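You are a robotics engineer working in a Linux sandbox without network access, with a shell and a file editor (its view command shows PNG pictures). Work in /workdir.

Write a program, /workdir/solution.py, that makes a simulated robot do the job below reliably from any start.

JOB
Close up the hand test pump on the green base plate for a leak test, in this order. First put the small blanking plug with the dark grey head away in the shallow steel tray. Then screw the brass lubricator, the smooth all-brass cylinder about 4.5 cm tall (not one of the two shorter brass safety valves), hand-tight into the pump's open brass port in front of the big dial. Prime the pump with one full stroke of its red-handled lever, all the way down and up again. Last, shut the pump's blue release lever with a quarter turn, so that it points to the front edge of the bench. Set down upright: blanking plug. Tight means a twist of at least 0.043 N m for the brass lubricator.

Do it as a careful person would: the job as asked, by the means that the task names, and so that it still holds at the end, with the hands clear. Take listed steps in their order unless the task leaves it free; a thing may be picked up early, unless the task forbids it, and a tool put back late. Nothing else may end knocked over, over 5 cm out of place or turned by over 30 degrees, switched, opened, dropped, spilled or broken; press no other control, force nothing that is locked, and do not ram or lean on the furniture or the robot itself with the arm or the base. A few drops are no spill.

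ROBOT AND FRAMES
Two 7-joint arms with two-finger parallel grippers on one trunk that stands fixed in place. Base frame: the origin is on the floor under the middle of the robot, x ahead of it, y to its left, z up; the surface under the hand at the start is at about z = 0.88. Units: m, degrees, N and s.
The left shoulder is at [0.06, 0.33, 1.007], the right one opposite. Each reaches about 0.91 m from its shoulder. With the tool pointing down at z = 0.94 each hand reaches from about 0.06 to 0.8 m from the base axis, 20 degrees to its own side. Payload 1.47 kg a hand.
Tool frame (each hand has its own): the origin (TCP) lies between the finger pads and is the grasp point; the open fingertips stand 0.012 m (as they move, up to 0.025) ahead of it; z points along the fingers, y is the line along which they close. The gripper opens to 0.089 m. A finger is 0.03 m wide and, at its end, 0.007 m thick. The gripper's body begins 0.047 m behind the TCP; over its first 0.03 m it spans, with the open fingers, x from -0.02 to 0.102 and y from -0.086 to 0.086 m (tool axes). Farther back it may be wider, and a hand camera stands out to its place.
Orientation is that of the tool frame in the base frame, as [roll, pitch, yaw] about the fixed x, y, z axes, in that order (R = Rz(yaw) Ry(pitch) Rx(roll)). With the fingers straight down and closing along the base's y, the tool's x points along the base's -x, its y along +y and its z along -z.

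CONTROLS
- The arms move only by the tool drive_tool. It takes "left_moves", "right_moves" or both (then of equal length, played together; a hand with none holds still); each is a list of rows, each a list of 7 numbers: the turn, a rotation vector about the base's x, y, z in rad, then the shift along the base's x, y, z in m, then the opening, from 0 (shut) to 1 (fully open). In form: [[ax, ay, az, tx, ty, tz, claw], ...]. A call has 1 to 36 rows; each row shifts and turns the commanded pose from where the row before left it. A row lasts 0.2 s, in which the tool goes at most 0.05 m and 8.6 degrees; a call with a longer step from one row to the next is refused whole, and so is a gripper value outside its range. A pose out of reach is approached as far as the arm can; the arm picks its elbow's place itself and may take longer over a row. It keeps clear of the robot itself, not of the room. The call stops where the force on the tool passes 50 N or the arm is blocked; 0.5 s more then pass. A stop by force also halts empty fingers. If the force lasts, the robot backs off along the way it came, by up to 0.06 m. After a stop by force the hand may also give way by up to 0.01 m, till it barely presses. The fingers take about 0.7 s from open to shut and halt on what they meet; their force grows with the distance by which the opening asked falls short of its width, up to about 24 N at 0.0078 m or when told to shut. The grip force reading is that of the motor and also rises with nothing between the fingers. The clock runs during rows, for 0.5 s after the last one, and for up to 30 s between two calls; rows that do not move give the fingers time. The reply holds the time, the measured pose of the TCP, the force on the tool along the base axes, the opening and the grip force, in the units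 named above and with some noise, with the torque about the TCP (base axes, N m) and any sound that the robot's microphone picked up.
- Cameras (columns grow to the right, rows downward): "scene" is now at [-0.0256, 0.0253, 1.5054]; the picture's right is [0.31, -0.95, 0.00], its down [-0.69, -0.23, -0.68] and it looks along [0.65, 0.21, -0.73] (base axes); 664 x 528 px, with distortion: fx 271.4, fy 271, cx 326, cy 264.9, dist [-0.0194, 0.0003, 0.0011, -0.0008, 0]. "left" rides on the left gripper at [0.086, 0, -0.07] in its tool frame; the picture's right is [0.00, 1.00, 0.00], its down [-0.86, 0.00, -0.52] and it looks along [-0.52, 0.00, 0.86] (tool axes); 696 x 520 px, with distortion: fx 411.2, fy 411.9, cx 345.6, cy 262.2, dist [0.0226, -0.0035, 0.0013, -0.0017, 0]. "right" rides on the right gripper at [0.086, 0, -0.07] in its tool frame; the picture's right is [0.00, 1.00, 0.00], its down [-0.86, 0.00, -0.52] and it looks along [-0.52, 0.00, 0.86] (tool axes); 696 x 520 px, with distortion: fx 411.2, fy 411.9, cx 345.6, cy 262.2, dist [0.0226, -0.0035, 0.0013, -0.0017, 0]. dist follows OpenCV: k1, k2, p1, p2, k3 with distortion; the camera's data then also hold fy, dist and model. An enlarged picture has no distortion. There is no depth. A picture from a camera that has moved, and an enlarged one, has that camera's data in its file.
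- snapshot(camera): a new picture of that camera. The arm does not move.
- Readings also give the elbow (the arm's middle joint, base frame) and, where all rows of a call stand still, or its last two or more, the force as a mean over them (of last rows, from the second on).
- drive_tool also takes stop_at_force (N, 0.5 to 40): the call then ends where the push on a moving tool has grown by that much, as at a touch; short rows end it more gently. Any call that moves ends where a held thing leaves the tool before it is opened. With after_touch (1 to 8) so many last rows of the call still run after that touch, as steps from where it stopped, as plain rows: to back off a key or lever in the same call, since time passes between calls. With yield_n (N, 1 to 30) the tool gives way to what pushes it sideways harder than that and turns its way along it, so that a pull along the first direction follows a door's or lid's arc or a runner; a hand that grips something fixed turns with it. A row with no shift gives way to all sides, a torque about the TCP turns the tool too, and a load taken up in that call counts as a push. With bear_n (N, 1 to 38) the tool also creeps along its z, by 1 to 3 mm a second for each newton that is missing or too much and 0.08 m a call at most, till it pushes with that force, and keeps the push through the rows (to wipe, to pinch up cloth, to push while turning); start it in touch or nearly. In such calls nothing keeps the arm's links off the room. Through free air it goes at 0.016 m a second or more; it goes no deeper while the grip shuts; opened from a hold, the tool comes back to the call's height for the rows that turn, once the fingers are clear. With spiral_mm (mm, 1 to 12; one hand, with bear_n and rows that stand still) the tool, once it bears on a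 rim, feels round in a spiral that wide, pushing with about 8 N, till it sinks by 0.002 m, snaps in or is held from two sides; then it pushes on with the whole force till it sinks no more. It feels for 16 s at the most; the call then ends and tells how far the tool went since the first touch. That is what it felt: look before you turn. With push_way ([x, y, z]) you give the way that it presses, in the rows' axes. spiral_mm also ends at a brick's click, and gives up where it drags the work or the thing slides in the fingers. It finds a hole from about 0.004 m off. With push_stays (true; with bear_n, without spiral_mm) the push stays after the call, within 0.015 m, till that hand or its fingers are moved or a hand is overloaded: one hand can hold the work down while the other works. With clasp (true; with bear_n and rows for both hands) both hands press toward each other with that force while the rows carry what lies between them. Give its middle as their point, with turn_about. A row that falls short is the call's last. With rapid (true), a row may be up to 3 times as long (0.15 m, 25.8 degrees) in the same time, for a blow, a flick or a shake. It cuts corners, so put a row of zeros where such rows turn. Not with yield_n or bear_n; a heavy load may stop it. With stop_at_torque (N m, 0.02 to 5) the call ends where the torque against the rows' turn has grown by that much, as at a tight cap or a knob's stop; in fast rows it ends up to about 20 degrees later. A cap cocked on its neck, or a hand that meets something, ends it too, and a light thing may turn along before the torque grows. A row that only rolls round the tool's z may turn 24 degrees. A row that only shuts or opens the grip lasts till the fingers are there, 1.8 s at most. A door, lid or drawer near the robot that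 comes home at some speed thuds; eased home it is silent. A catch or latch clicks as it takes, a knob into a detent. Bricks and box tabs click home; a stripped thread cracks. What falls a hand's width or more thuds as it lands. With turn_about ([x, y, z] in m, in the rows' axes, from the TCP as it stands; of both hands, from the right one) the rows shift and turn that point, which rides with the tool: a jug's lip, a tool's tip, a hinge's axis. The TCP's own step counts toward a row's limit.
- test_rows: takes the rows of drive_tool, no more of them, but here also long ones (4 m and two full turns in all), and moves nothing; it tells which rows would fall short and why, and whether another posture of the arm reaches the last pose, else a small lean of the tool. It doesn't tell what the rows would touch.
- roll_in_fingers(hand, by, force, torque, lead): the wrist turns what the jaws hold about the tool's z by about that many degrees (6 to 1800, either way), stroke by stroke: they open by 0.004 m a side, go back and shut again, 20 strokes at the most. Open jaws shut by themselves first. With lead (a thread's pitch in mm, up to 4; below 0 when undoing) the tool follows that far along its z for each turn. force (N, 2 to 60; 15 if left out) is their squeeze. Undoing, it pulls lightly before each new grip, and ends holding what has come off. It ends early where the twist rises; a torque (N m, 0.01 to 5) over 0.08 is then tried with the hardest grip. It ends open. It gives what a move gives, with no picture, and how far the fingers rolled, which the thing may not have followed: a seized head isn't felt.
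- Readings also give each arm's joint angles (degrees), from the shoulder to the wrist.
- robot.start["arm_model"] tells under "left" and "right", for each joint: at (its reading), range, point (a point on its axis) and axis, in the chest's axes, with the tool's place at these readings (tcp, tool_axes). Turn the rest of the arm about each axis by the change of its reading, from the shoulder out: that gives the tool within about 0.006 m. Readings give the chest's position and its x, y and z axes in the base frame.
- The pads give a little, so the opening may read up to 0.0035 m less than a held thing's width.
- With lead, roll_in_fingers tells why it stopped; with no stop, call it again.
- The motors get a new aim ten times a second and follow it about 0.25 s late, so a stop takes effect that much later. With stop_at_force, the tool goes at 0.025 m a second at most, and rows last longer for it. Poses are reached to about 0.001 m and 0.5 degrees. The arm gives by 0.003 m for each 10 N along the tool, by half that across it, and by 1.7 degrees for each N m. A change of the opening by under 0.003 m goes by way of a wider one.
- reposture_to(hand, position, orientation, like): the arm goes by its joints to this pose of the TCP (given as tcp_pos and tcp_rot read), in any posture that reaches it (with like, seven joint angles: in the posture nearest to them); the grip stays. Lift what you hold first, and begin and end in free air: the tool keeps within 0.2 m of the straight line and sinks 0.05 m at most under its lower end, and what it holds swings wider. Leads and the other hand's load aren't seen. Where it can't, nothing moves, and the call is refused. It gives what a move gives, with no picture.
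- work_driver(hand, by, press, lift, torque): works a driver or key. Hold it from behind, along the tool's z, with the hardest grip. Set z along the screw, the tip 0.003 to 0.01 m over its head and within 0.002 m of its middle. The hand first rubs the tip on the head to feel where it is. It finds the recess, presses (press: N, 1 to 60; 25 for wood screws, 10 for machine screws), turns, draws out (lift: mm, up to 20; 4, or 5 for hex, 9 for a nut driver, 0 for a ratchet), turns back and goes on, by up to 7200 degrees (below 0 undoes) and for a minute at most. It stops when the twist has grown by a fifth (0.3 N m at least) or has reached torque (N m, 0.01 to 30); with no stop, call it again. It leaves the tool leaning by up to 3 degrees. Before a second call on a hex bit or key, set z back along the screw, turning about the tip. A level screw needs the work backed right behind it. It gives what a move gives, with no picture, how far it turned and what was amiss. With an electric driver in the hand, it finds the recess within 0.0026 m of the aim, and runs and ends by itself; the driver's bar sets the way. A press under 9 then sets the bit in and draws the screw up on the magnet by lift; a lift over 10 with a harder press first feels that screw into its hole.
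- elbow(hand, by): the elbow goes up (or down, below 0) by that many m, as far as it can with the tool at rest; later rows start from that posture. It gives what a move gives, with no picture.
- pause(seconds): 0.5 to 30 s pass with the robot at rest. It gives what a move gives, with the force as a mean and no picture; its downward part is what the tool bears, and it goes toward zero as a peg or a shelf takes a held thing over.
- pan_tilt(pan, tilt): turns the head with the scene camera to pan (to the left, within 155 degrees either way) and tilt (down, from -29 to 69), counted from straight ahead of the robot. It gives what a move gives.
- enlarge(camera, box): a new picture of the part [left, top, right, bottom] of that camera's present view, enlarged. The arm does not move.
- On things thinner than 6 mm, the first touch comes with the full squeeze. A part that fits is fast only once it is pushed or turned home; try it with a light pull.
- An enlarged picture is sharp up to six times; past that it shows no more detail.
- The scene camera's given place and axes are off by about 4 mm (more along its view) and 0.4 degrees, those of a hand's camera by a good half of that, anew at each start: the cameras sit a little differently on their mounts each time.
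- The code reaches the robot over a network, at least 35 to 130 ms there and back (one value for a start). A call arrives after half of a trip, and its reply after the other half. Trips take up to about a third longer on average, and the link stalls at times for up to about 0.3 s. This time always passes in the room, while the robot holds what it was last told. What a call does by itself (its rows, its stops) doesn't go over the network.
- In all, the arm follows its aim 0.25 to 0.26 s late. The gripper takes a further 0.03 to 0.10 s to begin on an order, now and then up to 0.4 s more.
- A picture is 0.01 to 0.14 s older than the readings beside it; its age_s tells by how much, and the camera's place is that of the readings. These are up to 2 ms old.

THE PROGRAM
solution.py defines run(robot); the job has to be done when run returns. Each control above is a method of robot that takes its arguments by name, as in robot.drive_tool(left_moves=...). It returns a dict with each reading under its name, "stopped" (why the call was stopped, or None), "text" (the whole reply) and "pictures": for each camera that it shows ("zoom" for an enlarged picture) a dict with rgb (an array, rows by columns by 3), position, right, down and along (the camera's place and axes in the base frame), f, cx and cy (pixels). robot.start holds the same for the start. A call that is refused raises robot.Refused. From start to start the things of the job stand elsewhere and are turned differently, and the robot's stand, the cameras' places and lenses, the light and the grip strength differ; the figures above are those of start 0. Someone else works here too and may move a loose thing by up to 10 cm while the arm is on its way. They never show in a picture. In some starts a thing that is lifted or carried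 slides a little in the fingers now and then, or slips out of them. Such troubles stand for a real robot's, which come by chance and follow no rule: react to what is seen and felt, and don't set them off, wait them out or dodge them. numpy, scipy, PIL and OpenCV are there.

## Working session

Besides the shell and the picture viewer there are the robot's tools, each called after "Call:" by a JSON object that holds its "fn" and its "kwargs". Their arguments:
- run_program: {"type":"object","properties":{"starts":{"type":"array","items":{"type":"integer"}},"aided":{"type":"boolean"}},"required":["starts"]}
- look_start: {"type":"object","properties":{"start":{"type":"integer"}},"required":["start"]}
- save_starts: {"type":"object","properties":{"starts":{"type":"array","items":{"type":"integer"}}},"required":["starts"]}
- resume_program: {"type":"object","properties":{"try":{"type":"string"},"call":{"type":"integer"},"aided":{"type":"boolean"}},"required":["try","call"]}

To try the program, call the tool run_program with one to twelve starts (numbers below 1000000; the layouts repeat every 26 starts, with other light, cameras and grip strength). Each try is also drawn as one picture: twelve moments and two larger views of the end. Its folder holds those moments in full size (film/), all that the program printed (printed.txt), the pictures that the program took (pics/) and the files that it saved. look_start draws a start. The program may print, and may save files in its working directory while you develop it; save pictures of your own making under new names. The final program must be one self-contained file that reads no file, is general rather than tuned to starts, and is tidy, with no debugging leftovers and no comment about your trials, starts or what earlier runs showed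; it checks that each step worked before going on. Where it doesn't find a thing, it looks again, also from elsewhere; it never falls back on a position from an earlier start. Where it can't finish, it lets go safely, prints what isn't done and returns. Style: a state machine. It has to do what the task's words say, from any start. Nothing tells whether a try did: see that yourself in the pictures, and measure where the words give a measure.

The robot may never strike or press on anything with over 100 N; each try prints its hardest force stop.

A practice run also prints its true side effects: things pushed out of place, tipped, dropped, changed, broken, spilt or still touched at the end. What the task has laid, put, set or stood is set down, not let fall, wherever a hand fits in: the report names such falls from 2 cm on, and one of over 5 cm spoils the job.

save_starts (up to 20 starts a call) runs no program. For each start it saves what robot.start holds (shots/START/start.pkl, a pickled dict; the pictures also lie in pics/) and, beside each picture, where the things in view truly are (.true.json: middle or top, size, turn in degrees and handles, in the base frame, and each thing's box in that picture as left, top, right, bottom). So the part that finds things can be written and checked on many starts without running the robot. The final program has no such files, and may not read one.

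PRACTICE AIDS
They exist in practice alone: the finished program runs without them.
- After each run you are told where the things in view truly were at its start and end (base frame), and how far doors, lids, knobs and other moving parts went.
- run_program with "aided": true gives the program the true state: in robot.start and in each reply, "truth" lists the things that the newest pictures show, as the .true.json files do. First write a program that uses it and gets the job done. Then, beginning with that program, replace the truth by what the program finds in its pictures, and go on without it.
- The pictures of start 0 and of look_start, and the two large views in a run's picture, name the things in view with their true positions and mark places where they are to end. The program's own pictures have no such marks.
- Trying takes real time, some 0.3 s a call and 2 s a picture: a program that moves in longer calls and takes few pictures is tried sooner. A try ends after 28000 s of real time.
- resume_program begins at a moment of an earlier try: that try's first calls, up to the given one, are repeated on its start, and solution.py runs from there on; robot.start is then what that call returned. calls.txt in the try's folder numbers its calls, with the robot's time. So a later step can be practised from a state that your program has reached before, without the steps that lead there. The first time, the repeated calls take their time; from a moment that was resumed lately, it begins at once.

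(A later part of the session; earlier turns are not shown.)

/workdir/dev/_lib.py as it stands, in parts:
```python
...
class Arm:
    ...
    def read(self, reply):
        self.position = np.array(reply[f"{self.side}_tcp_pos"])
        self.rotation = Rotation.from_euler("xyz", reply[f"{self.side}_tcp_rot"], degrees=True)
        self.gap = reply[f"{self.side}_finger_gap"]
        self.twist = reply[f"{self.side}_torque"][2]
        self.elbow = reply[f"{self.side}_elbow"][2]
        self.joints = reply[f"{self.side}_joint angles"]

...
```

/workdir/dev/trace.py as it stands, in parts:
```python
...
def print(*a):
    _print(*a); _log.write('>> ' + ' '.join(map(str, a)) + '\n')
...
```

```bash
cd /workdir; python3 - <<'E'
import re,ast,numpy as np
L=open('runs/022_start2/trace.txt').read().split('\n')
a=[i for i,l in enumerate(L) if 'Done: blanking' in l][0]; b=[i for i,l in enumerate(L) if l.startswith('== pick') and i>a][0]
cur=None
for l in L[a:b]:
    m=re.match(r'\s+#(\d+) (enlarge|snapshot)',l)
    if m: cur=m[1]+m[2][0]+('S' if 'scene' in l else '')
    if 'with_colours' in l:
        p=np.array(ast.literal_eval(re.search(r'Pose\((\[.*?\])',l)[1]))
        if np.hypot(p[0]-0.621,p[1]-0.029)<0.04: print(cur,l.strip()[16:])
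    if 'spot ->' in l and not cur.endswith('e'): print(cur,'SPOT',re.sub(r'(\.\d\d\d)\d',r'\1',l.strip()[8:]).replace('Pose',''))
    if l.startswith('>>'): print(l)
E
grep -n "gauge nut\|union nut" runs/022_start2/printed.txt | head -3; grep -n -B3 -A12 "== set_aside  call 76" runs/022_start2/trace.txt | cut -c1-170 | grep -v refine
```

```text
>> Done: blanking plug stood in the tray.
217s SPOT [([0.549, 0.473, 0.892] t90 h-18 s0.20), ([0.594, 0.466, 0.892] t90 h-120 s0.19), ([0.543, 0.444, 0.892] t90 h12 s0.19)]
219eS SPOT [([0.553, 0.217, 0.925] t180 h-180 s0.23), ([0.572, 0.222, 0.892] t90 h18 s0.22), ([0.549, 0.213, 0.88] t0 h0 s0.22)]
220eS SPOT [([0.574, 0.008, 0.88] t0 h0 s0.52), ([0.579, 0.009, 0.925] t180 h-180 s0.46), ([0.570, -0.155, 0.88] t0 h0 s0.42)]
222e Pose([0.5988, 0.0211, 0.9265] t169 h-153 s0.50)
222e Pose([0.6018, 0.012, 0.8726] t13 h138 s0.43)
222e Pose([0.6255, 0.023, 0.8933] t94 h-161 s0.27)
227s SPOT [([0.582, 0.012, 0.88] t0 h0 s0.55), ([0.583, 0.014, 0.925] t180 h-180 s0.51), ([0.707, -0.081, 0.88] t0 h0 s0.43)]
230e Pose([0.6362, 0.0373, 0.9065] t83 h-179 s0.05)
230e Pose([0.6208, -0.0018, 0.8903] t91 h61 s0.30)
230e Pose([0.5917, 0.0137, 0.8713] t89 h-62 s0.20)
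230e Pose([0.5858, 0.0338, 0.88] t2 h-17 s0.29)
235s SPOT [([0.622, 0.021, 0.892] t90 h-168 s0.35), ([0.575, 0.013, 0.892] t90 h6 s0.30), ([0.334, -0.093, 0.892] t90 h12 s0.30)]
238e Pose([0.5971, 0.0219, 0.9267] t173 h-139 s0.46)
238e Pose([0.5978, 0.0153, 0.8798] t12 h102 s0.44)
242e Pose([0.6239, 0.0163, 0.8845] t85 h-169 s0.16)
242e Pose([0.5898, 0.0246, 0.9185] t178 h118 s0.30)
242e Pose([0.6365, -0.0004, 0.8905] t81 h162 s0.30)
242e Pose([0.6236, 0.017, 0.8901] t90 h-146 s0.16)
245s SPOT [([0.656, 0.387, 0.925] t180 h-180 s0.35), ([0.664, 0.385, 0.88] t0 h0 s0.30), ([0.716, 0.417, 0.892] t90 h-138 s0.30)]
251s SPOT [([0.554, 0.668, 0.892] t90 h144 s0.30), ([0.511, 0.700, 0.892] t90 h-36 s0.26), ([0.575, 0.681, 0.892] t90 h-144 s0.25)]
257s SPOT [([0.701, 0.395, 0.925] t180 h-180 s0.38), ([0.583, 0.438, 0.925] t180 h-180 s0.34), ([0.647, 0.371, 0.925] t180 h-180 s0.31)]
>> Setback: the lubricator is not to be seen from here.
265s SPOT [([0.637, 0.608, 0.892] t90 h54 s0.24), ([0.619, 0.528, 0.925] t180 h-180 s0.24), ([0.629, 0.588, 0.925] t180 h-180 s0.22)]
269eS SPOT [([0.553, 0.217, 0.925] t180 h-180 s0.23), ([0.618, 0.237, 0.892] t90 h-162 s0.21), ([0.544, 0.435, 0.892] t90 h12 s0.21)]
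270eS SPOT [([0.574, 0.008, 0.88] t0 h0 s0.52), ([0.579, 0.009, 0.925] t180 h-180 s0.45), ([0.566, -0.154, 0.88] t0 h0 s0.43)]
272e Pose([0.5987, 0.0213, 0.9263] t169 h-142 s0.48)
272e Pose([0.5983, 0.0163, 0.8785] t8 h98 s0.39)
277s SPOT [([0.586, 0.009, 0.925] t180 h-180 s0.47), ([0.576, -0.154, 0.88] t0 h0 s0.44), ([0.700, -0.078, 0.88] t0 h0 s0.44)]
279e Pose([0.639, 0.0379, 0.8889] t85 h-152 s0.03)
279e Pose([0.6228, -0.0032, 0.8925] t93 h64 s0.25)
279e Pose([0.5901, 0.0157, 0.8751] t88 h-63 s0.21)
284s SPOT [([0.438, -0.138, 0.892] t90 h150 s0.29), ([0.374, -0.119, 0.892] t90 h102 s0.29), ([0.707, -0.077, 0.892] t90 h-6 s0.28)]
291s SPOT [([0.574, 0.672, 0.892] t90 h-138 s0.30), ([0.728, 0.409, 0.892] t90 h-174 s0.25), ([0.664, 0.417, 0.892] t90 h-108 s0.23)]
297s SPOT [([0.472, 0.473, 0.925] t180 h-180 s0.19), ([0.470, 0.471, 0.88] t0 h0 s0.16), ([0.279, 0.898, 0.892] t90 h12 s0.14)]
299s SPOT [([0.524, 0.001, 0.892] t90 h6 s0.46), ([0.575, 0.004, 0.892] t90 h180 s0.43), ([0.538, -0.055, 0.892] t90 h66 s0.43)]
>> Setback: the lubricator is not to be seen from here.
307s SPOT [([0.482, 0.463, 0.925] t180 h-180 s0.26), ([0.539, 0.442, 0.892] t90 h90 s0.15), ([0.539, 0.471, 0.88] t0 h0 s0.15)]
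311eS SPOT [([0.553, 0.217, 0.925] t180 h-180 s0.22), ([0.569, 0.221, 0.892] t90 h18 s0.22), ([0.546, 0.214, 0.88] t0 h0 s0.21)]
312eS SPOT [([0.574, 0.008, 0.88] t0 h0 s0.54), ([0.579, 0.009, 0.925] t180 h-180 s0.46), ([0.570, -0.155, 0.88] t0 h0 s0.41)]
314e Pose([0.5947, 0.0228, 0.9243] t172 h-114 s0.34)
314e Pose([0.6003, 0.0182, 0.8822] t9 h107 s0.42)
320s SPOT [([0.595, 0.023, 0.925] t180 h-180 s0.47), ([0.607, 0.007, 0.892] t90 h48 s0.39), ([0.595, 0.025, 0.88] t0 h0 s0.37)]
322e Pose([0.615, -0.0024, 0.8883] t102 h53 s0.18)
322e Pose([0.6205, -0.0018, 0.8909] t91 h60 s0.28)
322e Pose([0.5881, 0.0322, 0.9257] t176 h78 s0.29)
326s SPOT [([0.477, 0.485, 0.892] t90 h-114 s0.21), ([0.459, 0.428, 0.925] t180 h-180 s0.20), ([0.455, 0.417, 0.88] t0 h0 s0.20)]
328s SPOT [([0.583, 0.443, 0.925] t180 h-180 s0.21), ([0.483, 0.453, 0.88] t0 h0 s0.20), ([0.411, 0.040, 0.892] t90 h-72 s0.18)]
330s SPOT [([0.538, 0.473, 0.88] t0 h0 s0.31), ([0.541, 0.471, 0.925] t180 h-180 s0.22), ([0.476, 0.494, 0.925] t180 h-180 s0.18)]
334s SPOT [([0.558, -0.028, 0.892] t90 h96 s0.48), ([0.524, 0.001, 0.892] t90 h6 s0.45), ([0.576, 0.004, 0.892] t90 h180 s0.43)]
336e Pose([0.5881, 0.0315, 0.9253] t175 h-24 s0.30)
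>> Setback: the lubricator is not to be seen from here.
342s SPOT [([0.569, 0.465, 0.925] t180 h-180 s0.34), ([0.566, 0.466, 0.88] t0 h0 s0.31), ([0.578, 0.244, 0.892] t90 h-60 s0.24)]
348eS SPOT [([0.553, 0.217, 0.925] t180 h-180 s0.23), ([0.618, 0.237, 0.892] t90 h-162 s0.22), ([0.549, 0.213, 0.88] t0 h0 s0.21)]
349eS SPOT [([0.574, 0.008, 0.88] t0 h0 s0.52), ([0.582, 0.010, 0.925] t180 h-180 s0.45), ([0.570, -0.155, 0.88] t0 h0 s0.42)]
351e Pose([0.5981, 0.0205, 0.9258] t172 h-157 s0.53)
351e Pose([0.5984, 0.0155, 0.8702] t5 h160 s0.39)
351e Pose([0.6257, 0.0232, 0.8945] t94 h-157 s0.29)
355s SPOT [([0.595, 0.022, 0.925] t180 h-180 s0.44), ([0.605, 0.007, 0.892] t90 h42 s0.40), ([0.598, 0.021, 0.88] t0 h0 s0.38)]
357e Pose([0.6079, 0.0126, 0.9106] t110 h40 s0.55)
357e Pose([0.6204, -0.0022, 0.8899] t91 h60 s0.31)
357e Pose([0.588, 0.0311, 0.9254] t177 h69 s0.32)
357e Pose([0.5862, 0.0257, 0.8745] t6 h18 s0.28)
169-      #76 l n6  p[0.3194, 0.484, 0.9128] r[-179.9, 34.2, 74.2] g0.0214 F[0.2, 0.5, 0.0] J[-26, -5, -17, 132, 16, 83, 25] el1.30   
170-  take_hold -> True
171:== set_aside  call 76 t 320
172-  free_spot -> [0.32, 0.485, 0.88]
173-  aside_stance -> St([0.3252, 0.5058, 0.9123] y76 p53.9)
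174-      #77 l n36  p[0.3234, 0.4982, 0.953] r[179.8, -21.7, -38.6] g0.0000 F[-0.4, -0.1, -0.4] J[-3, -44, -39, 153, -6, 58, -71] el1.24 STOP stopped in row 30 (left han
175-    TRUTH blanking plug ([0.459, 0.494, 0.891], 90, None)
176->> Setback: the blanking plug slipped out of the fingers.
177-== find_part  call 77 t 327
178-      #78 l n12  p[0.3081, 0.4299, 1.0684] r[-179.7, 0.1, -102.6] g0.0000 F[0.2, -0.1, -0.1] J[16, -48, -24, 135, -18, 90, -103] el1.24   
179-      #79 l n1  p[0.3079, 0.4301, 1.0677] r[-179.8, 0.0, -102.5] g0.0889 F[-0.2, -0.1, 0.7] J[16, -48, -24, 135, -18, 90, -103] el1.24   
180-    #80 snapshot {'camera': 'left'} 
181-  spot -> [Pose([0.4488, 0.4816, 0.891] t90 h54 s0.48), Pose([0.6491, 0.626, 0.88] t0 h0 s0.40), Pose([0.2087, 0.8398, 0.891] t90 h-168 s0.38)]
182-      #81 l n6  p[0.4565, 0.4862, 0.9769] r[179.8, -0.2, -112.7] g0.0889 F[0.1, 0.0, 1.1] J[28, -12, -47, 124, -10, 65, -126] el1.30   
183-    #82 enlarge {'camera': 'left', 'box': [243, 174, 466, 341]} 
```

```bash
cd /workdir && ls && ls dev runs && cat dev/build.sh && wc -l src/*.py
```

```text
dev
pics
runs
shots
solution.py
src
start0
view
dev:
_lib.py
base.py
build.sh
cast.pkl
contort.py
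drop.py
ds.py
f1.pkl
f2.pkl
geo.py
mont.py
o.py
p1.py
p2.py
p3.py
p4.py
p5.py
p6.py
p7.py
p8.py
picof.py
quick.py
resume.py
short.sh
src_v1
src_v2
summ.py
sweep.py
t_bias.py
t_cal.py
t_cal2.py
t_cast.py
t_col.py
t_dark.py
t_dims.py
t_expo.py
t_false.py
t_false2.py
t_fit.py
t_hold.py
t_lever.py
t_lever2.py
t_lever3.py
t_map.py
t_plate.py
t_prof.py
t_prof2.py
t_rect.py
t_room.py
t_spot.py
t_tray.py
t_tray2.py
t_v.py
trace.py
truth.py

runs:
003_start0
004_start0
005_start0
006_start0
007_start0
008_start0
009_start1
009_start10
009_start12
009_start16
009_start17
009_start18
009_start19
009_start2
009_start24
009_start3
009_start5
009_start7
010_start0
010_start3
010_start6
011_start0
012_start1
012_start10
012_start3
012_start6
013_start0
013_start2
013_start4
013_start5
013_start7
013_start8
014_start2
014_start7
015_start2
016_start2
017_start1
017_start10
017_start11
017_start3
017_start6
017_start9
018_start38
018_start39
018_start40
021_start0
021_start2
021_start4
021_start5
021_start7
021_start8
022_start2
#!/bin/bash
# usage: build.sh [extra dev files...]
cd /workdir && cat src/*.py "$@" > solution.py && python3 -c "import ast;ast.parse(open('solution.py').read())" && wc -l solution.py
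   61 src/a_head.py
  150 src/b_view.py
  251 src/c_shape.py
  136 src/d_flat.py
  218 src/e_room.py
  258 src/f_arm.py
  577 src/g_job.py
 1651 total
```

```bash
cd /workdir && cat src/a_head.py src/b_view.py src/c_shape.py
```

```text
"""Close up the hand test pump for a leak test.

The left hand stands the blanking plug in the tray and screws the lubricator
into the port; the right hand works the pump lever and shuts the release lever.
Everything is found in the robot's own pictures. `Job` is the state machine.
Lengths are in metres, angles in degrees, all in the robot's base frame.
"""
from collections import Counter
from contextlib import suppress
from copy import copy
from dataclasses import dataclass, replace
from itertools import chain, islice, product

import cv2
import numpy as np
from scipy.ndimage import map_coordinates, maximum_filter
from scipy.optimize import least_squares, minimize
from scipy.spatial.transform import Rotation
from scipy.stats import theilslopes

MM = 0.001
UP = np.array([0.0, 0.0, 1.0])
BENCH_Z, BENCH_COLOUR = 0.88, np.array([82, 112, 157])
WORK_AREA = np.array([0.48, 0.12, BENCH_Z])


def unit(vector):
    return np.asarray(vector, float) / np.linalg.norm(vector)


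def heading(degrees):
    """The level unit vector that points this many degrees left of straight ahead."""
    return np.array([np.cos(np.radians(degrees)), np.sin(np.radians(degrees)), 0.0])


def bearing(vector):
    return float(np.degrees(np.arctan2(vector[1], vector[0])))


def at_height(point, z):
    return np.array([point[0], point[1], z])


def apart(a, b):
    """Distance between two points as seen from above."""
    return float(np.hypot(a[0] - b[0], a[1] - b[1]))


def wrapped(degrees, turn=360):
    return (degrees + turn / 2) % turn - turn / 2


def ramp(value, low, high):
    return np.clip((value - low) / (high - low), 0.0, 1.0)


def lattice(*ranges):
    """All points whose coordinates are taken from these ranges, one point a row."""
    return np.stack(np.meshgrid(*ranges, indexing="ij"), -1).reshape(-1, len(ranges))


# --------------------------------------------------------------------------- pictures

class View:
    """A picture with its camera; `mount` corrects the camera's place and axes."""

    def __init__(self, picture, mount=(0.0,) * 6):
        self.rgb = np.asarray(picture["rgb"], np.float32)
        axes = np.array([picture[name] for name in ("right", "down", "along")], float)
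        self.eye = np.array(picture["position"], float) + np.asarray(mount[:3]) @ axes
        self.axes = Rotation.from_rotvec(mount[3:]).as_matrix() @ axes
        self.focal = np.array([picture["f"], picture.get("fy", picture["f"])], float)
        self.centre = np.array([picture["cx"], picture["cy"]], float)
        self.dist = picture.get("dist")

    def pixels(self, points):
        local = (np.asarray(points, float) - self.eye) @ self.axes.T
        flat = local[..., :2] / np.maximum(local[..., 2:], 1e-3)
        if self.dist is not None:
            x, y = np.moveaxis(flat.clip(-2, 2), -1, 0)
            k1, k2, p1, p2, k3 = self.dist
            r2 = x * x + y * y
            gain = 1 + r2 * (k1 + r2 * (k2 + r2 * k3))
            flat = np.stack([x * gain + 2 * p1 * x * y + p2 * (r2 + 2 * x * x),
                             y * gain + 2 * p2 * x * y + p1 * (r2 + 2 * y * y)], -1)
        return flat * self.focal + self.centre

    def on_level(self, pixels, z):
        """Where the rays through these pixels meet the level plane at height z."""
        flat = (np.asarray(pixels, float).reshape(-1, 2) - self.centre) / self.focal
        if self.dist is not None:
            flat = cv2.undistortPoints(flat[:, None], np.eye(3), np.array(self.dist, float))[:, 0]
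        rays = np.column_stack([flat, np.ones(len(flat))]) @ self.axes
        return self.eye + rays * ((z - self.eye[2]) / np.minimum(rays[:, 2], -1e-3))[:, None]

    def shows(self, points, margin=0):
        where = self.pixels(points)
        return ((where >= margin) & (where < np.array(self.rgb.shape[1::-1]) - 1 - margin)).all(-1)

    def pixel_size(self, point):
        return float((np.asarray(point) - self.eye) @ self.axes[2] / self.focal[0])

    def box(self, point, half):
        """A box of the picture that reaches `half` to either side of a point."""
        size = np.array(self.rgb.shape[1::-1])
        reach = size * min(half / abs(self.pixel_size(point)) / size[0], 0.5)
        middle = np.clip(self.pixels(point), reach, size - reach)
        return [int(edge) for edge in (*(middle - reach), *(middle + reach))]

    def shrunk(self, factor):
        """The same view with `factor` times fewer pixels each way."""
        small = copy(self)
        if factor > 1:
            small.rgb = cv2.resize(self.rgb, None, fx=1 / factor, fy=1 / factor, interpolation=cv2.INTER_AREA)
            small.focal, small.centre = self.focal / factor, (self.centre + 0.5) / factor - 0.5
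        return small

    def top_view(self, middle, half, step):
        """The level plane through `middle` as a picture with rows along x and columns along y.

        Returns the picture, the mask of what the camera saw, and each pixel's place.
        """
        offsets = np.arange(-half, half + step / 2, step)
        places = middle + np.stack(np.meshgrid(offsets, offsets, [0.0], indexing="ij"), -1)[:, :, 0]
        where = self.pixels(places).astype(np.float32)
        source = blur(self.rgb, 0.4 * step / abs(self.pixel_size(middle)))
        image = cv2.remap(source, where[..., 0], where[..., 1], cv2.INTER_LINEAR,
                          borderMode=cv2.BORDER_REPLICATE)
        return image, self.shows(places), places


class Camera:
    """One of the robot's cameras. Its colours are balanced on the bench in its first picture."""

    def __init__(self, robot, name):
        self.robot, self.name = robot, name
        self.first, self.mount = robot.start["pictures"][name], np.zeros(6)
        rgb = np.asarray(self.first["rgb"], np.float32)
        bench = rgb[bench_like(rgb) > 0.5]
        self.gain = BENCH_COLOUR / np.median(bench, axis=0) if len(bench) > 1000 else np.ones(3)

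    def balanced(self, picture):
        return {**picture, "rgb": np.minimum(picture["rgb"] * self.gain, 255)}

    def picture(self):
        return self.balanced(self.robot.snapshot(camera=self.name)["pictures"][self.name])

    def look(self):
        return View(self.picture(), self.mount)

    def enlarge(self, box):
        return View(self.balanced(self.robot.enlarge(camera=self.name, box=box)["pictures"]["zoom"]), self.mount)


def blur(image, sigma):
    return cv2.GaussianBlur(image, (0, 0), max(sigma, 0.3))


def sample(image, pixels):
    return map_coordinates(image, [pixels[..., 1], pixels[..., 0]], order=1, mode="constant")


def warmth(rgb):
    """Above zero for brass and copper, near zero for grey, well below for the blue bench."""
    return (rgb[..., 0] - rgb[..., 2]) / (rgb[..., 0] + rgb[..., 2] + 20)


def bench_like(rgb):
    return ramp(-warmth(rgb), 0.08, 0.18) * ramp(rgb[..., 2], 55, 85)


def fit_mount(pictures, middle):
    """How a hand camera sits on its mount, from its pictures of the speckled bench round `middle`."""
    views = [View(picture) for picture in pictures]
    step, patch, slack = 0.6 * MM, 20, 14
    tops = [view.top_view(middle, 0.13, step) for view in views]
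    speckle = [blur(top[0][..., 0], 0.8) - blur(top[0][..., 0], 4) for top in tops]
    usable = [cv2.blur(bench_like(top[0]) * top[1], (2 * patch, 2 * patch)) > 0.9 for top in tops]
    spots = range(patch + slack, len(speckle[0]) - patch - slack, 30)
    matches = []
    for first, second in [(a, b) for a in range(len(views)) for b in range(a)]:
        here, there = [], []
        for row, col in [(r, c) for r in spots for c in spots]:
            if not (usable[first][row, col] and usable[second][row, col]):
                continue
            piece, field = (speckle[k][row - half:row + half + 1, col - half:col + half + 1]
                            for k, half in ((first, patch), (second, patch + slack)))
            likeness = cv2.matchTemplate(field, piece, cv2.TM_CCOEFF_NORMED)
            r, c = np.unravel_index(likeness.argmax(), likeness.shape)
            if likeness[r, c] < 0.5 or min(r, c) == 0 or max(r, c) == 2 * slack:
                continue
            shift = [k - slack + (line[0] - line[2]) / (2 * (line[0] - 2 * line[1] + line[2]) - 1e-9)
                     for k, line in ((r, likeness[r - 1:r + 2, c]), (c, likeness[r, c - 1:c + 2]))]
            here.append(tops[first][2][row, col])
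            there.append(here[-1] + step * np.array([*shift, 0]))
        if here:
            matches.append((first, second, views[first].pixels(here), views[second].pixels(there)))
    if sum(len(match[2]) for match in matches) < 15:
        return None
    lenses = [{**picture, "rgb": np.zeros((1, 1, 3))} for picture in pictures]
    spread = np.array([2 * MM] * 3 + [np.radians(0.2)] * 3)

    def misfit(scaled):
        moved = [View(lens, scaled * spread) for lens in lenses]
        gaps = [(moved[a].on_level(here, BENCH_Z) - moved[b].on_level(there, BENCH_Z))[:, :2].ravel()
                for a, b, here, there in matches]
        return np.concatenate([np.concatenate(gaps) / (0.3 * MM), scaled])

    return least_squares(misfit, np.zeros(6), loss="soft_l1").x * spread


# --------------------------------------------------------------------------- turned parts

@dataclass
class Pose:
    """Place of a turned part: the end of its stem, and its axis from there to its head."""
    foot: np.ndarray
    axis: np.ndarray
    score: float = 0.0

    def point(self, height):
        return self.foot + height * self.axis

    def moved(self, rotation, shift):
        return Pose(rotation.apply(self.foot) + shift, rotation.apply(self.axis), self.score)

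    @property
    def tilt(self):
        return float(np.degrees(np.arccos(np.clip(self.axis[2], -1, 1))))


def across(axis, hint):
    """Two unit vectors square to the axis, the first as near to `hint` as can be."""
    x, y, z = axis
    first = unit(hint - (hint @ axis) * axis + 1e-9 * np.array([y, z, -x]))
    return first, np.array([[0, -z, y], [z, 0, -x], [-y, x, 0]]) @ first


class Shape:
    """A turned part, measured in mm from the end of its stem.

    `profile` lists (height, radius); `rims` (height, radius) and `sides` (from, to,
    radius) are the lines that show as sharp edges; `waist` is where the fingers take it
    and `steel` is where its grey head begins.
    """

    def __init__(self, name, profile, rims, sides=(), waist=0, steel=np.inf):
        self.name, self.waist, self.steel = name, waist * MM, steel * MM
        self.heights, self.radii = np.array(profile, float).T * MM
        self.rims, self.sides = np.array(rims, float) * MM, np.array(sides, float) * MM
        self.length, self.radius = self.heights[-1], self.radii.max()
        self.sketches = {}

    def frame(self, pose, eye):
        """The part's own axes, with x towards the eye, and the eye's place in them."""
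        axes = np.array([*across(pose.axis, eye - pose.foot), pose.axis])
        return axes, axes @ (eye - pose.foot)

    def unhidden(self, points, eye):
        towards = (eye - points) / np.linalg.norm(eye - points, axis=1, keepdims=True)
        along = points[:, None] + towards[:, None] * np.arange(0.7, 50, 1.2)[:, None] * MM
        room = np.interp(along[..., 2], self.heights, self.radii, left=0, right=0)
        return (np.hypot(along[..., 0], along[..., 1]) > room - 0.15 * MM).all(1)

    def outline(self, eye, spacing):
        """Points and tangents of the edges that the eye sees, all in the part's own frame."""
        points, tangents = [], []
        for height, radius in self.rims:
            ring = circle(radius, spacing)
            points.append(ring * radius + UP * height)
            tangents.append(np.cross(UP, ring))
        for low, high, radius in self.sides if eye[0] > 0.2 * abs(eye[2]) else ():
            heights = np.arange(low + spacing / 2, high, spacing * np.hypot(1, eye[2] / eye[0]))
            for side in (-1, 1):
                points.append(radius * heading(side * np.degrees(np.arccos(radius / eye[0]))) + UP * heights[:, None])
                tangents.append(np.tile(UP, (len(heights), 1)))
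        points, tangents = np.concatenate(points), np.concatenate(tangents)
        seen = self.unhidden(points, eye)
        return points[seen], tangents[seen]

    def skin(self, eye):
        """Points of the faces that are turned to the eye, all in the part's own frame."""
        faces = []
        for height in np.arange(8 * MM, self.length - MM, 2.5 * MM):
            radius = np.interp(height, self.heights, self.radii)
            ring = circle(radius, 3 * MM)
            faces.append((ring * radius + UP * height, ring))
        for end, way in ((0, -1), (-1, 1)):
            for radius in np.array([0.3, 0.75]) * self.radii[end]:
                ring = circle(radius, 2 * MM)
                faces.append((ring * radius + UP * self.heights[end], np.tile(way * UP, (len(ring), 1))))
        points, normals = (np.concatenate(part) for part in zip(*faces))
        keep = (normals @ unit(eye) > 0.4) & self.unhidden(points, eye)
        return points[keep], normals[keep]

    def sketch(self, pose, eye):
        """Outline points and tangents, and the upward skin points with True where they are steel."""
        axes, eye = self.frame(pose, eye)
        key = round(np.degrees(np.arctan2(eye[0], eye[2])) / 3), round(2 * np.log(np.hypot(eye[0], eye[2])))
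        if key not in self.sketches:
            self.sketches[key] = (*self.outline(eye, 1.5 * MM), *self.skin(eye))
        points, tangents, skin, normals = self.sketches[key]
        skin = skin[normals @ axes[:, 2] > 0.6]
        return pose.foot + points @ axes, tangents @ axes, pose.foot + skin @ axes, skin[:, 2] > self.steel

    def lowest(self, pose):
        """Height of the part's lowest point."""
        return float((pose.foot[2] + self.heights * pose.axis[2] - self.radii * np.hypot(*pose.axis[:2])).min())


def circle(radius, spacing):
    turn = np.linspace(0, 2 * np.pi, max(int(2 * np.pi * radius / spacing), 4), endpoint=False)
    return np.column_stack([np.cos(turn), np.sin(turn), np.zeros(len(turn))])


PLUG = Shape("blanking plug",
             profile=[(0, 6.5), (7, 6.5), (7.1, 10), (13, 10), (13.1, 7), (19, 7), (19.9, 11), (30, 11), (31, 10)],
             rims=[(0, 6.5), (7.3, 10), (13, 10), (19.9, 11), (30, 11), (31, 10)],
             sides=[(0, 7, 6.5), (13, 19, 7), (20, 30, 11)], waist=25, steel=13)
LUBRICATOR = Shape("lubricator",
                   profile=[(0, 6.5), (7, 6.5), (7.1, 10), (12, 10), (15, 12), (39.2, 12), (40, 11.3),
                            (40.1, 8.1), (45, 8.1)],
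                   rims=[(0, 6.5), (7.3, 10), (15, 12), (39.9, 11.45), (44.8, 8.4)],
                   sides=[(0, 7, 6.5), (15, 39.2, 12)], waist=27)
PORT = Shape("port", profile=[(0, 11), (5.4, 11), (6, 10.4)], rims=[(5.4, 11), (6, 10.4), (6, 7)])


def edge_map(rgb, sigma, power):
    """Edges as complex numbers: twice their direction, and a size that levels off with contrast."""
    soft = blur(np.sqrt(rgb) * 16, sigma)
    slope = (cv2.Sobel(soft, cv2.CV_32F, 1, 0) + 1j * cv2.Sobel(soft, cv2.CV_32F, 0, 1)) * (sigma / 40)
    return ((slope ** 2).sum(-1) / ((np.abs(slope) ** 2).sum(-1) + 1) ** power).astype(np.complex64)


def edge_pixels(view, points, tangents):
    """Pixels of edge points, and the factors that turn an edge along them into plus one."""
    where, ahead = view.pixels([points, points + 0.1 * MM * tangents])
    way = (ahead - where) @ [1, -1j]
    return where, -way ** 2 / (np.abs(way) ** 2 + 1e-12)


def edge_match(view, edges, points, tangents):
    where, factors = edge_pixels(view, points, tangents)
    return (factors * sample(edges, where)).real


def refine(view, shape, pose, slide_only=False):
    """Move a pose until the part's rims and sides lie on the edges in the picture."""
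    size = view.pixel_size(pose.foot)
    middle = shape.length / 2
    for width in (0.7 * MM, 0.35 * MM, 0.2 * MM):
        edges = edge_map(view.rgb, max(width / size, 0.9), 0.75)
        points, tangents = shape.outline(shape.frame(pose, view.eye)[1], 0.8 * MM)
        start, centre = pose, pose.point(middle)
        sight = unit(centre - view.eye)
        shifts = np.eye(3)[:2] if slide_only else np.array([*across(sight, view.axes[0]), 5 * sight])
        leans = np.array(across(start.axis, view.axes[0])) / (0.4 * shape.length)

        def moved(change):
            change = change * width
            axis = start.axis if slide_only else unit(start.axis + change[3:] @ leans)
            return Pose(centre + change[:len(shifts)] @ shifts - middle * axis, axis)

        def cost(change):
            trial = moved(change)
            axes = shape.frame(trial, view.eye)[0]
            return -edge_match(view, edges, trial.foot + points @ axes, tangents @ axes).mean()

        count = 2 if slide_only else 5
        simplex = np.vstack([np.zeros(count), 1.2 * np.eye(count)])
        pose = moved(minimize(cost, simplex[0], method="Nelder-Mead",
                              options=dict(initial_simplex=simplex, xatol=0.05, fatol=1e-4, maxfev=400)).x)
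    edges = edge_map(view.rgb, max(0.3 * MM / size, 0.9), 1.0)
    pose.score = float(edge_match(view, edges, *shape.sketch(pose, view.eye)[:2]).mean())
    return pose


def best_shift(view, shape, poses, shifts):
    """Each of the poses, moved by whichever of the shifts suits the edges in the picture best."""
    edges = edge_map(view.rgb, max(0.4 * MM / view.pixel_size(poses[0].foot), 0.9), 1.0)
    for pose in poses:
        points, tangents = shape.sketch(pose, view.eye)[:2]
        scores = edge_match(view, edges, points + shifts[:, None], tangents).mean(1)
        yield Pose(pose.foot + shifts[scores.argmax()], pose.axis, scores.max())


def material_maps(rgb):
    """How much each pixel looks like the plug's dark grey steel, and like brass."""
    rgb = blur(rgb, 0.6)
    warm, green = warmth(rgb), (rgb[..., 1] - rgb[..., 0]) / (rgb[..., 0] + 20)
    grey = ramp(warm, -0.08, 0.0) * ramp(-warm, -0.26, -0.17) * ramp(-green, -0.15, -0.05)
    brass = ramp(warm, 0.04, 0.18) * ramp(green, -0.42, -0.32) * ramp(-green, -0.12, -0.03)
    return grey * ramp(-rgb[..., 1], -190, -150), brass


def likelihood(edges, colours):
    return edges * (0.25 + 0.75 * colours)


def with_colours(view, shape, pose):
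    """The pose, scored also by whether its upward faces have the part's colours."""
    skin, steel = shape.sketch(pose, view.eye)[2:]
    colours = np.where(steel, *(sample(likeness, view.pixels(skin)) for likeness in material_maps(view.rgb)))
    return Pose(pose.foot, pose.axis, float(likelihood(pose.score, colours.sum() / max(len(skin), 1))))


def blobs(view, size, wanted):
    """Places of small patches that are warmer or darker than what is round them."""
    found = []
    for cue in (warmth(view.rgb), -0.4 * np.log(view.rgb.mean(-1) + 20)):
        standout = blur(cue, 6 * MM / size) - blur(cue, 18 * MM / size)
        rows, cols = np.nonzero((standout == maximum_filter(standout, int(18 * MM / size))) & (standout > 0.025))
        if len(rows):
            pixels = np.column_stack([cols, rows])[np.argsort(-standout[rows, cols])]
            places = view.on_level(pixels, BENCH_Z + 0.018)
            found += [place for place in places[wanted(places)][:35]
                      if all(apart(place, other) > 8 * MM for other in found)]
    return found


ANY_WAY = [UP, -UP] + [heading(angle) for angle in range(0, 360, 24)]


def spot(view, shape, wanted, axes):
    """Rough poses, best first, where the part may rest with its axis along one of `axes`.

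    `wanted` tells for an array of places which of them are worth a look.
    """
    ground = view.on_level(np.array(view.rgb.shape[1::-1]) / 2, BENCH_Z)[0]
    view = view.shrunk(0.8 * MM / view.pixel_size(ground))
    size = view.pixel_size(ground)
    edges, steel_like, brass_like = edge_map(view.rgb, 1.1, 1.0), *material_maps(view.rgb)
    width = view.rgb.shape[1]

    def best_near(place, axis, reach, stride):
        middle = view.on_level(view.pixels(place), BENCH_Z + (shape.length / 2 if axis[2] else shape.radius))[0]
        points, tangents, skin, steel = shape.sketch(Pose(middle - axis * shape.length / 2, axis), view.eye)
        where, factors = edge_pixels(view, points, tangents)
        steps = np.arange(-reach, reach + 1, stride)
        shifts = (steps + width * steps[:, None]).reshape(-1, 1)
        rim, face = ((np.round(pixels) @ [1, width]).astype(int) + shifts for pixels in (where, view.pixels(skin)))
        colours = np.where(steel, steel_like.take(face, mode="clip"), brass_like.take(face, mode="clip"))
        scores = likelihood((edges.take(rim, mode="clip") @ factors.astype(np.complex64)).real / len(where),
                            colours.sum(1) / max(len(skin), 1))
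        row, col = divmod(scores.argmax(), len(steps))
        middle = view.on_level(view.pixels(middle) + steps[[col, row]], middle[2])[0]
        return Pose(middle - axis * shape.length / 2, axis, float(scores.max()))

    def distinct(poses):
        kept = []
        for pose in sorted(poses, key=lambda p: -p.score)[:80]:
            if all(apart(pose.foot, other.foot) > 0.012 or pose.axis @ other.axis < 0.8 for other in kept):
                kept.append(pose)
        return kept

    rough = distinct(best_near(place, axis, int(15 * MM / size), 2)
                     for place in blobs(view, size, wanted) for axis in axes)
    return distinct(best_near(pose.point(shape.length / 2), axis, 3, 1) for pose in rough[:16]
                    for axis in ([pose.axis] if pose.axis[2] else
                                 [heading(bearing(pose.axis) + turn) for turn in (-12, -6, 0, 6, 12)]))
```

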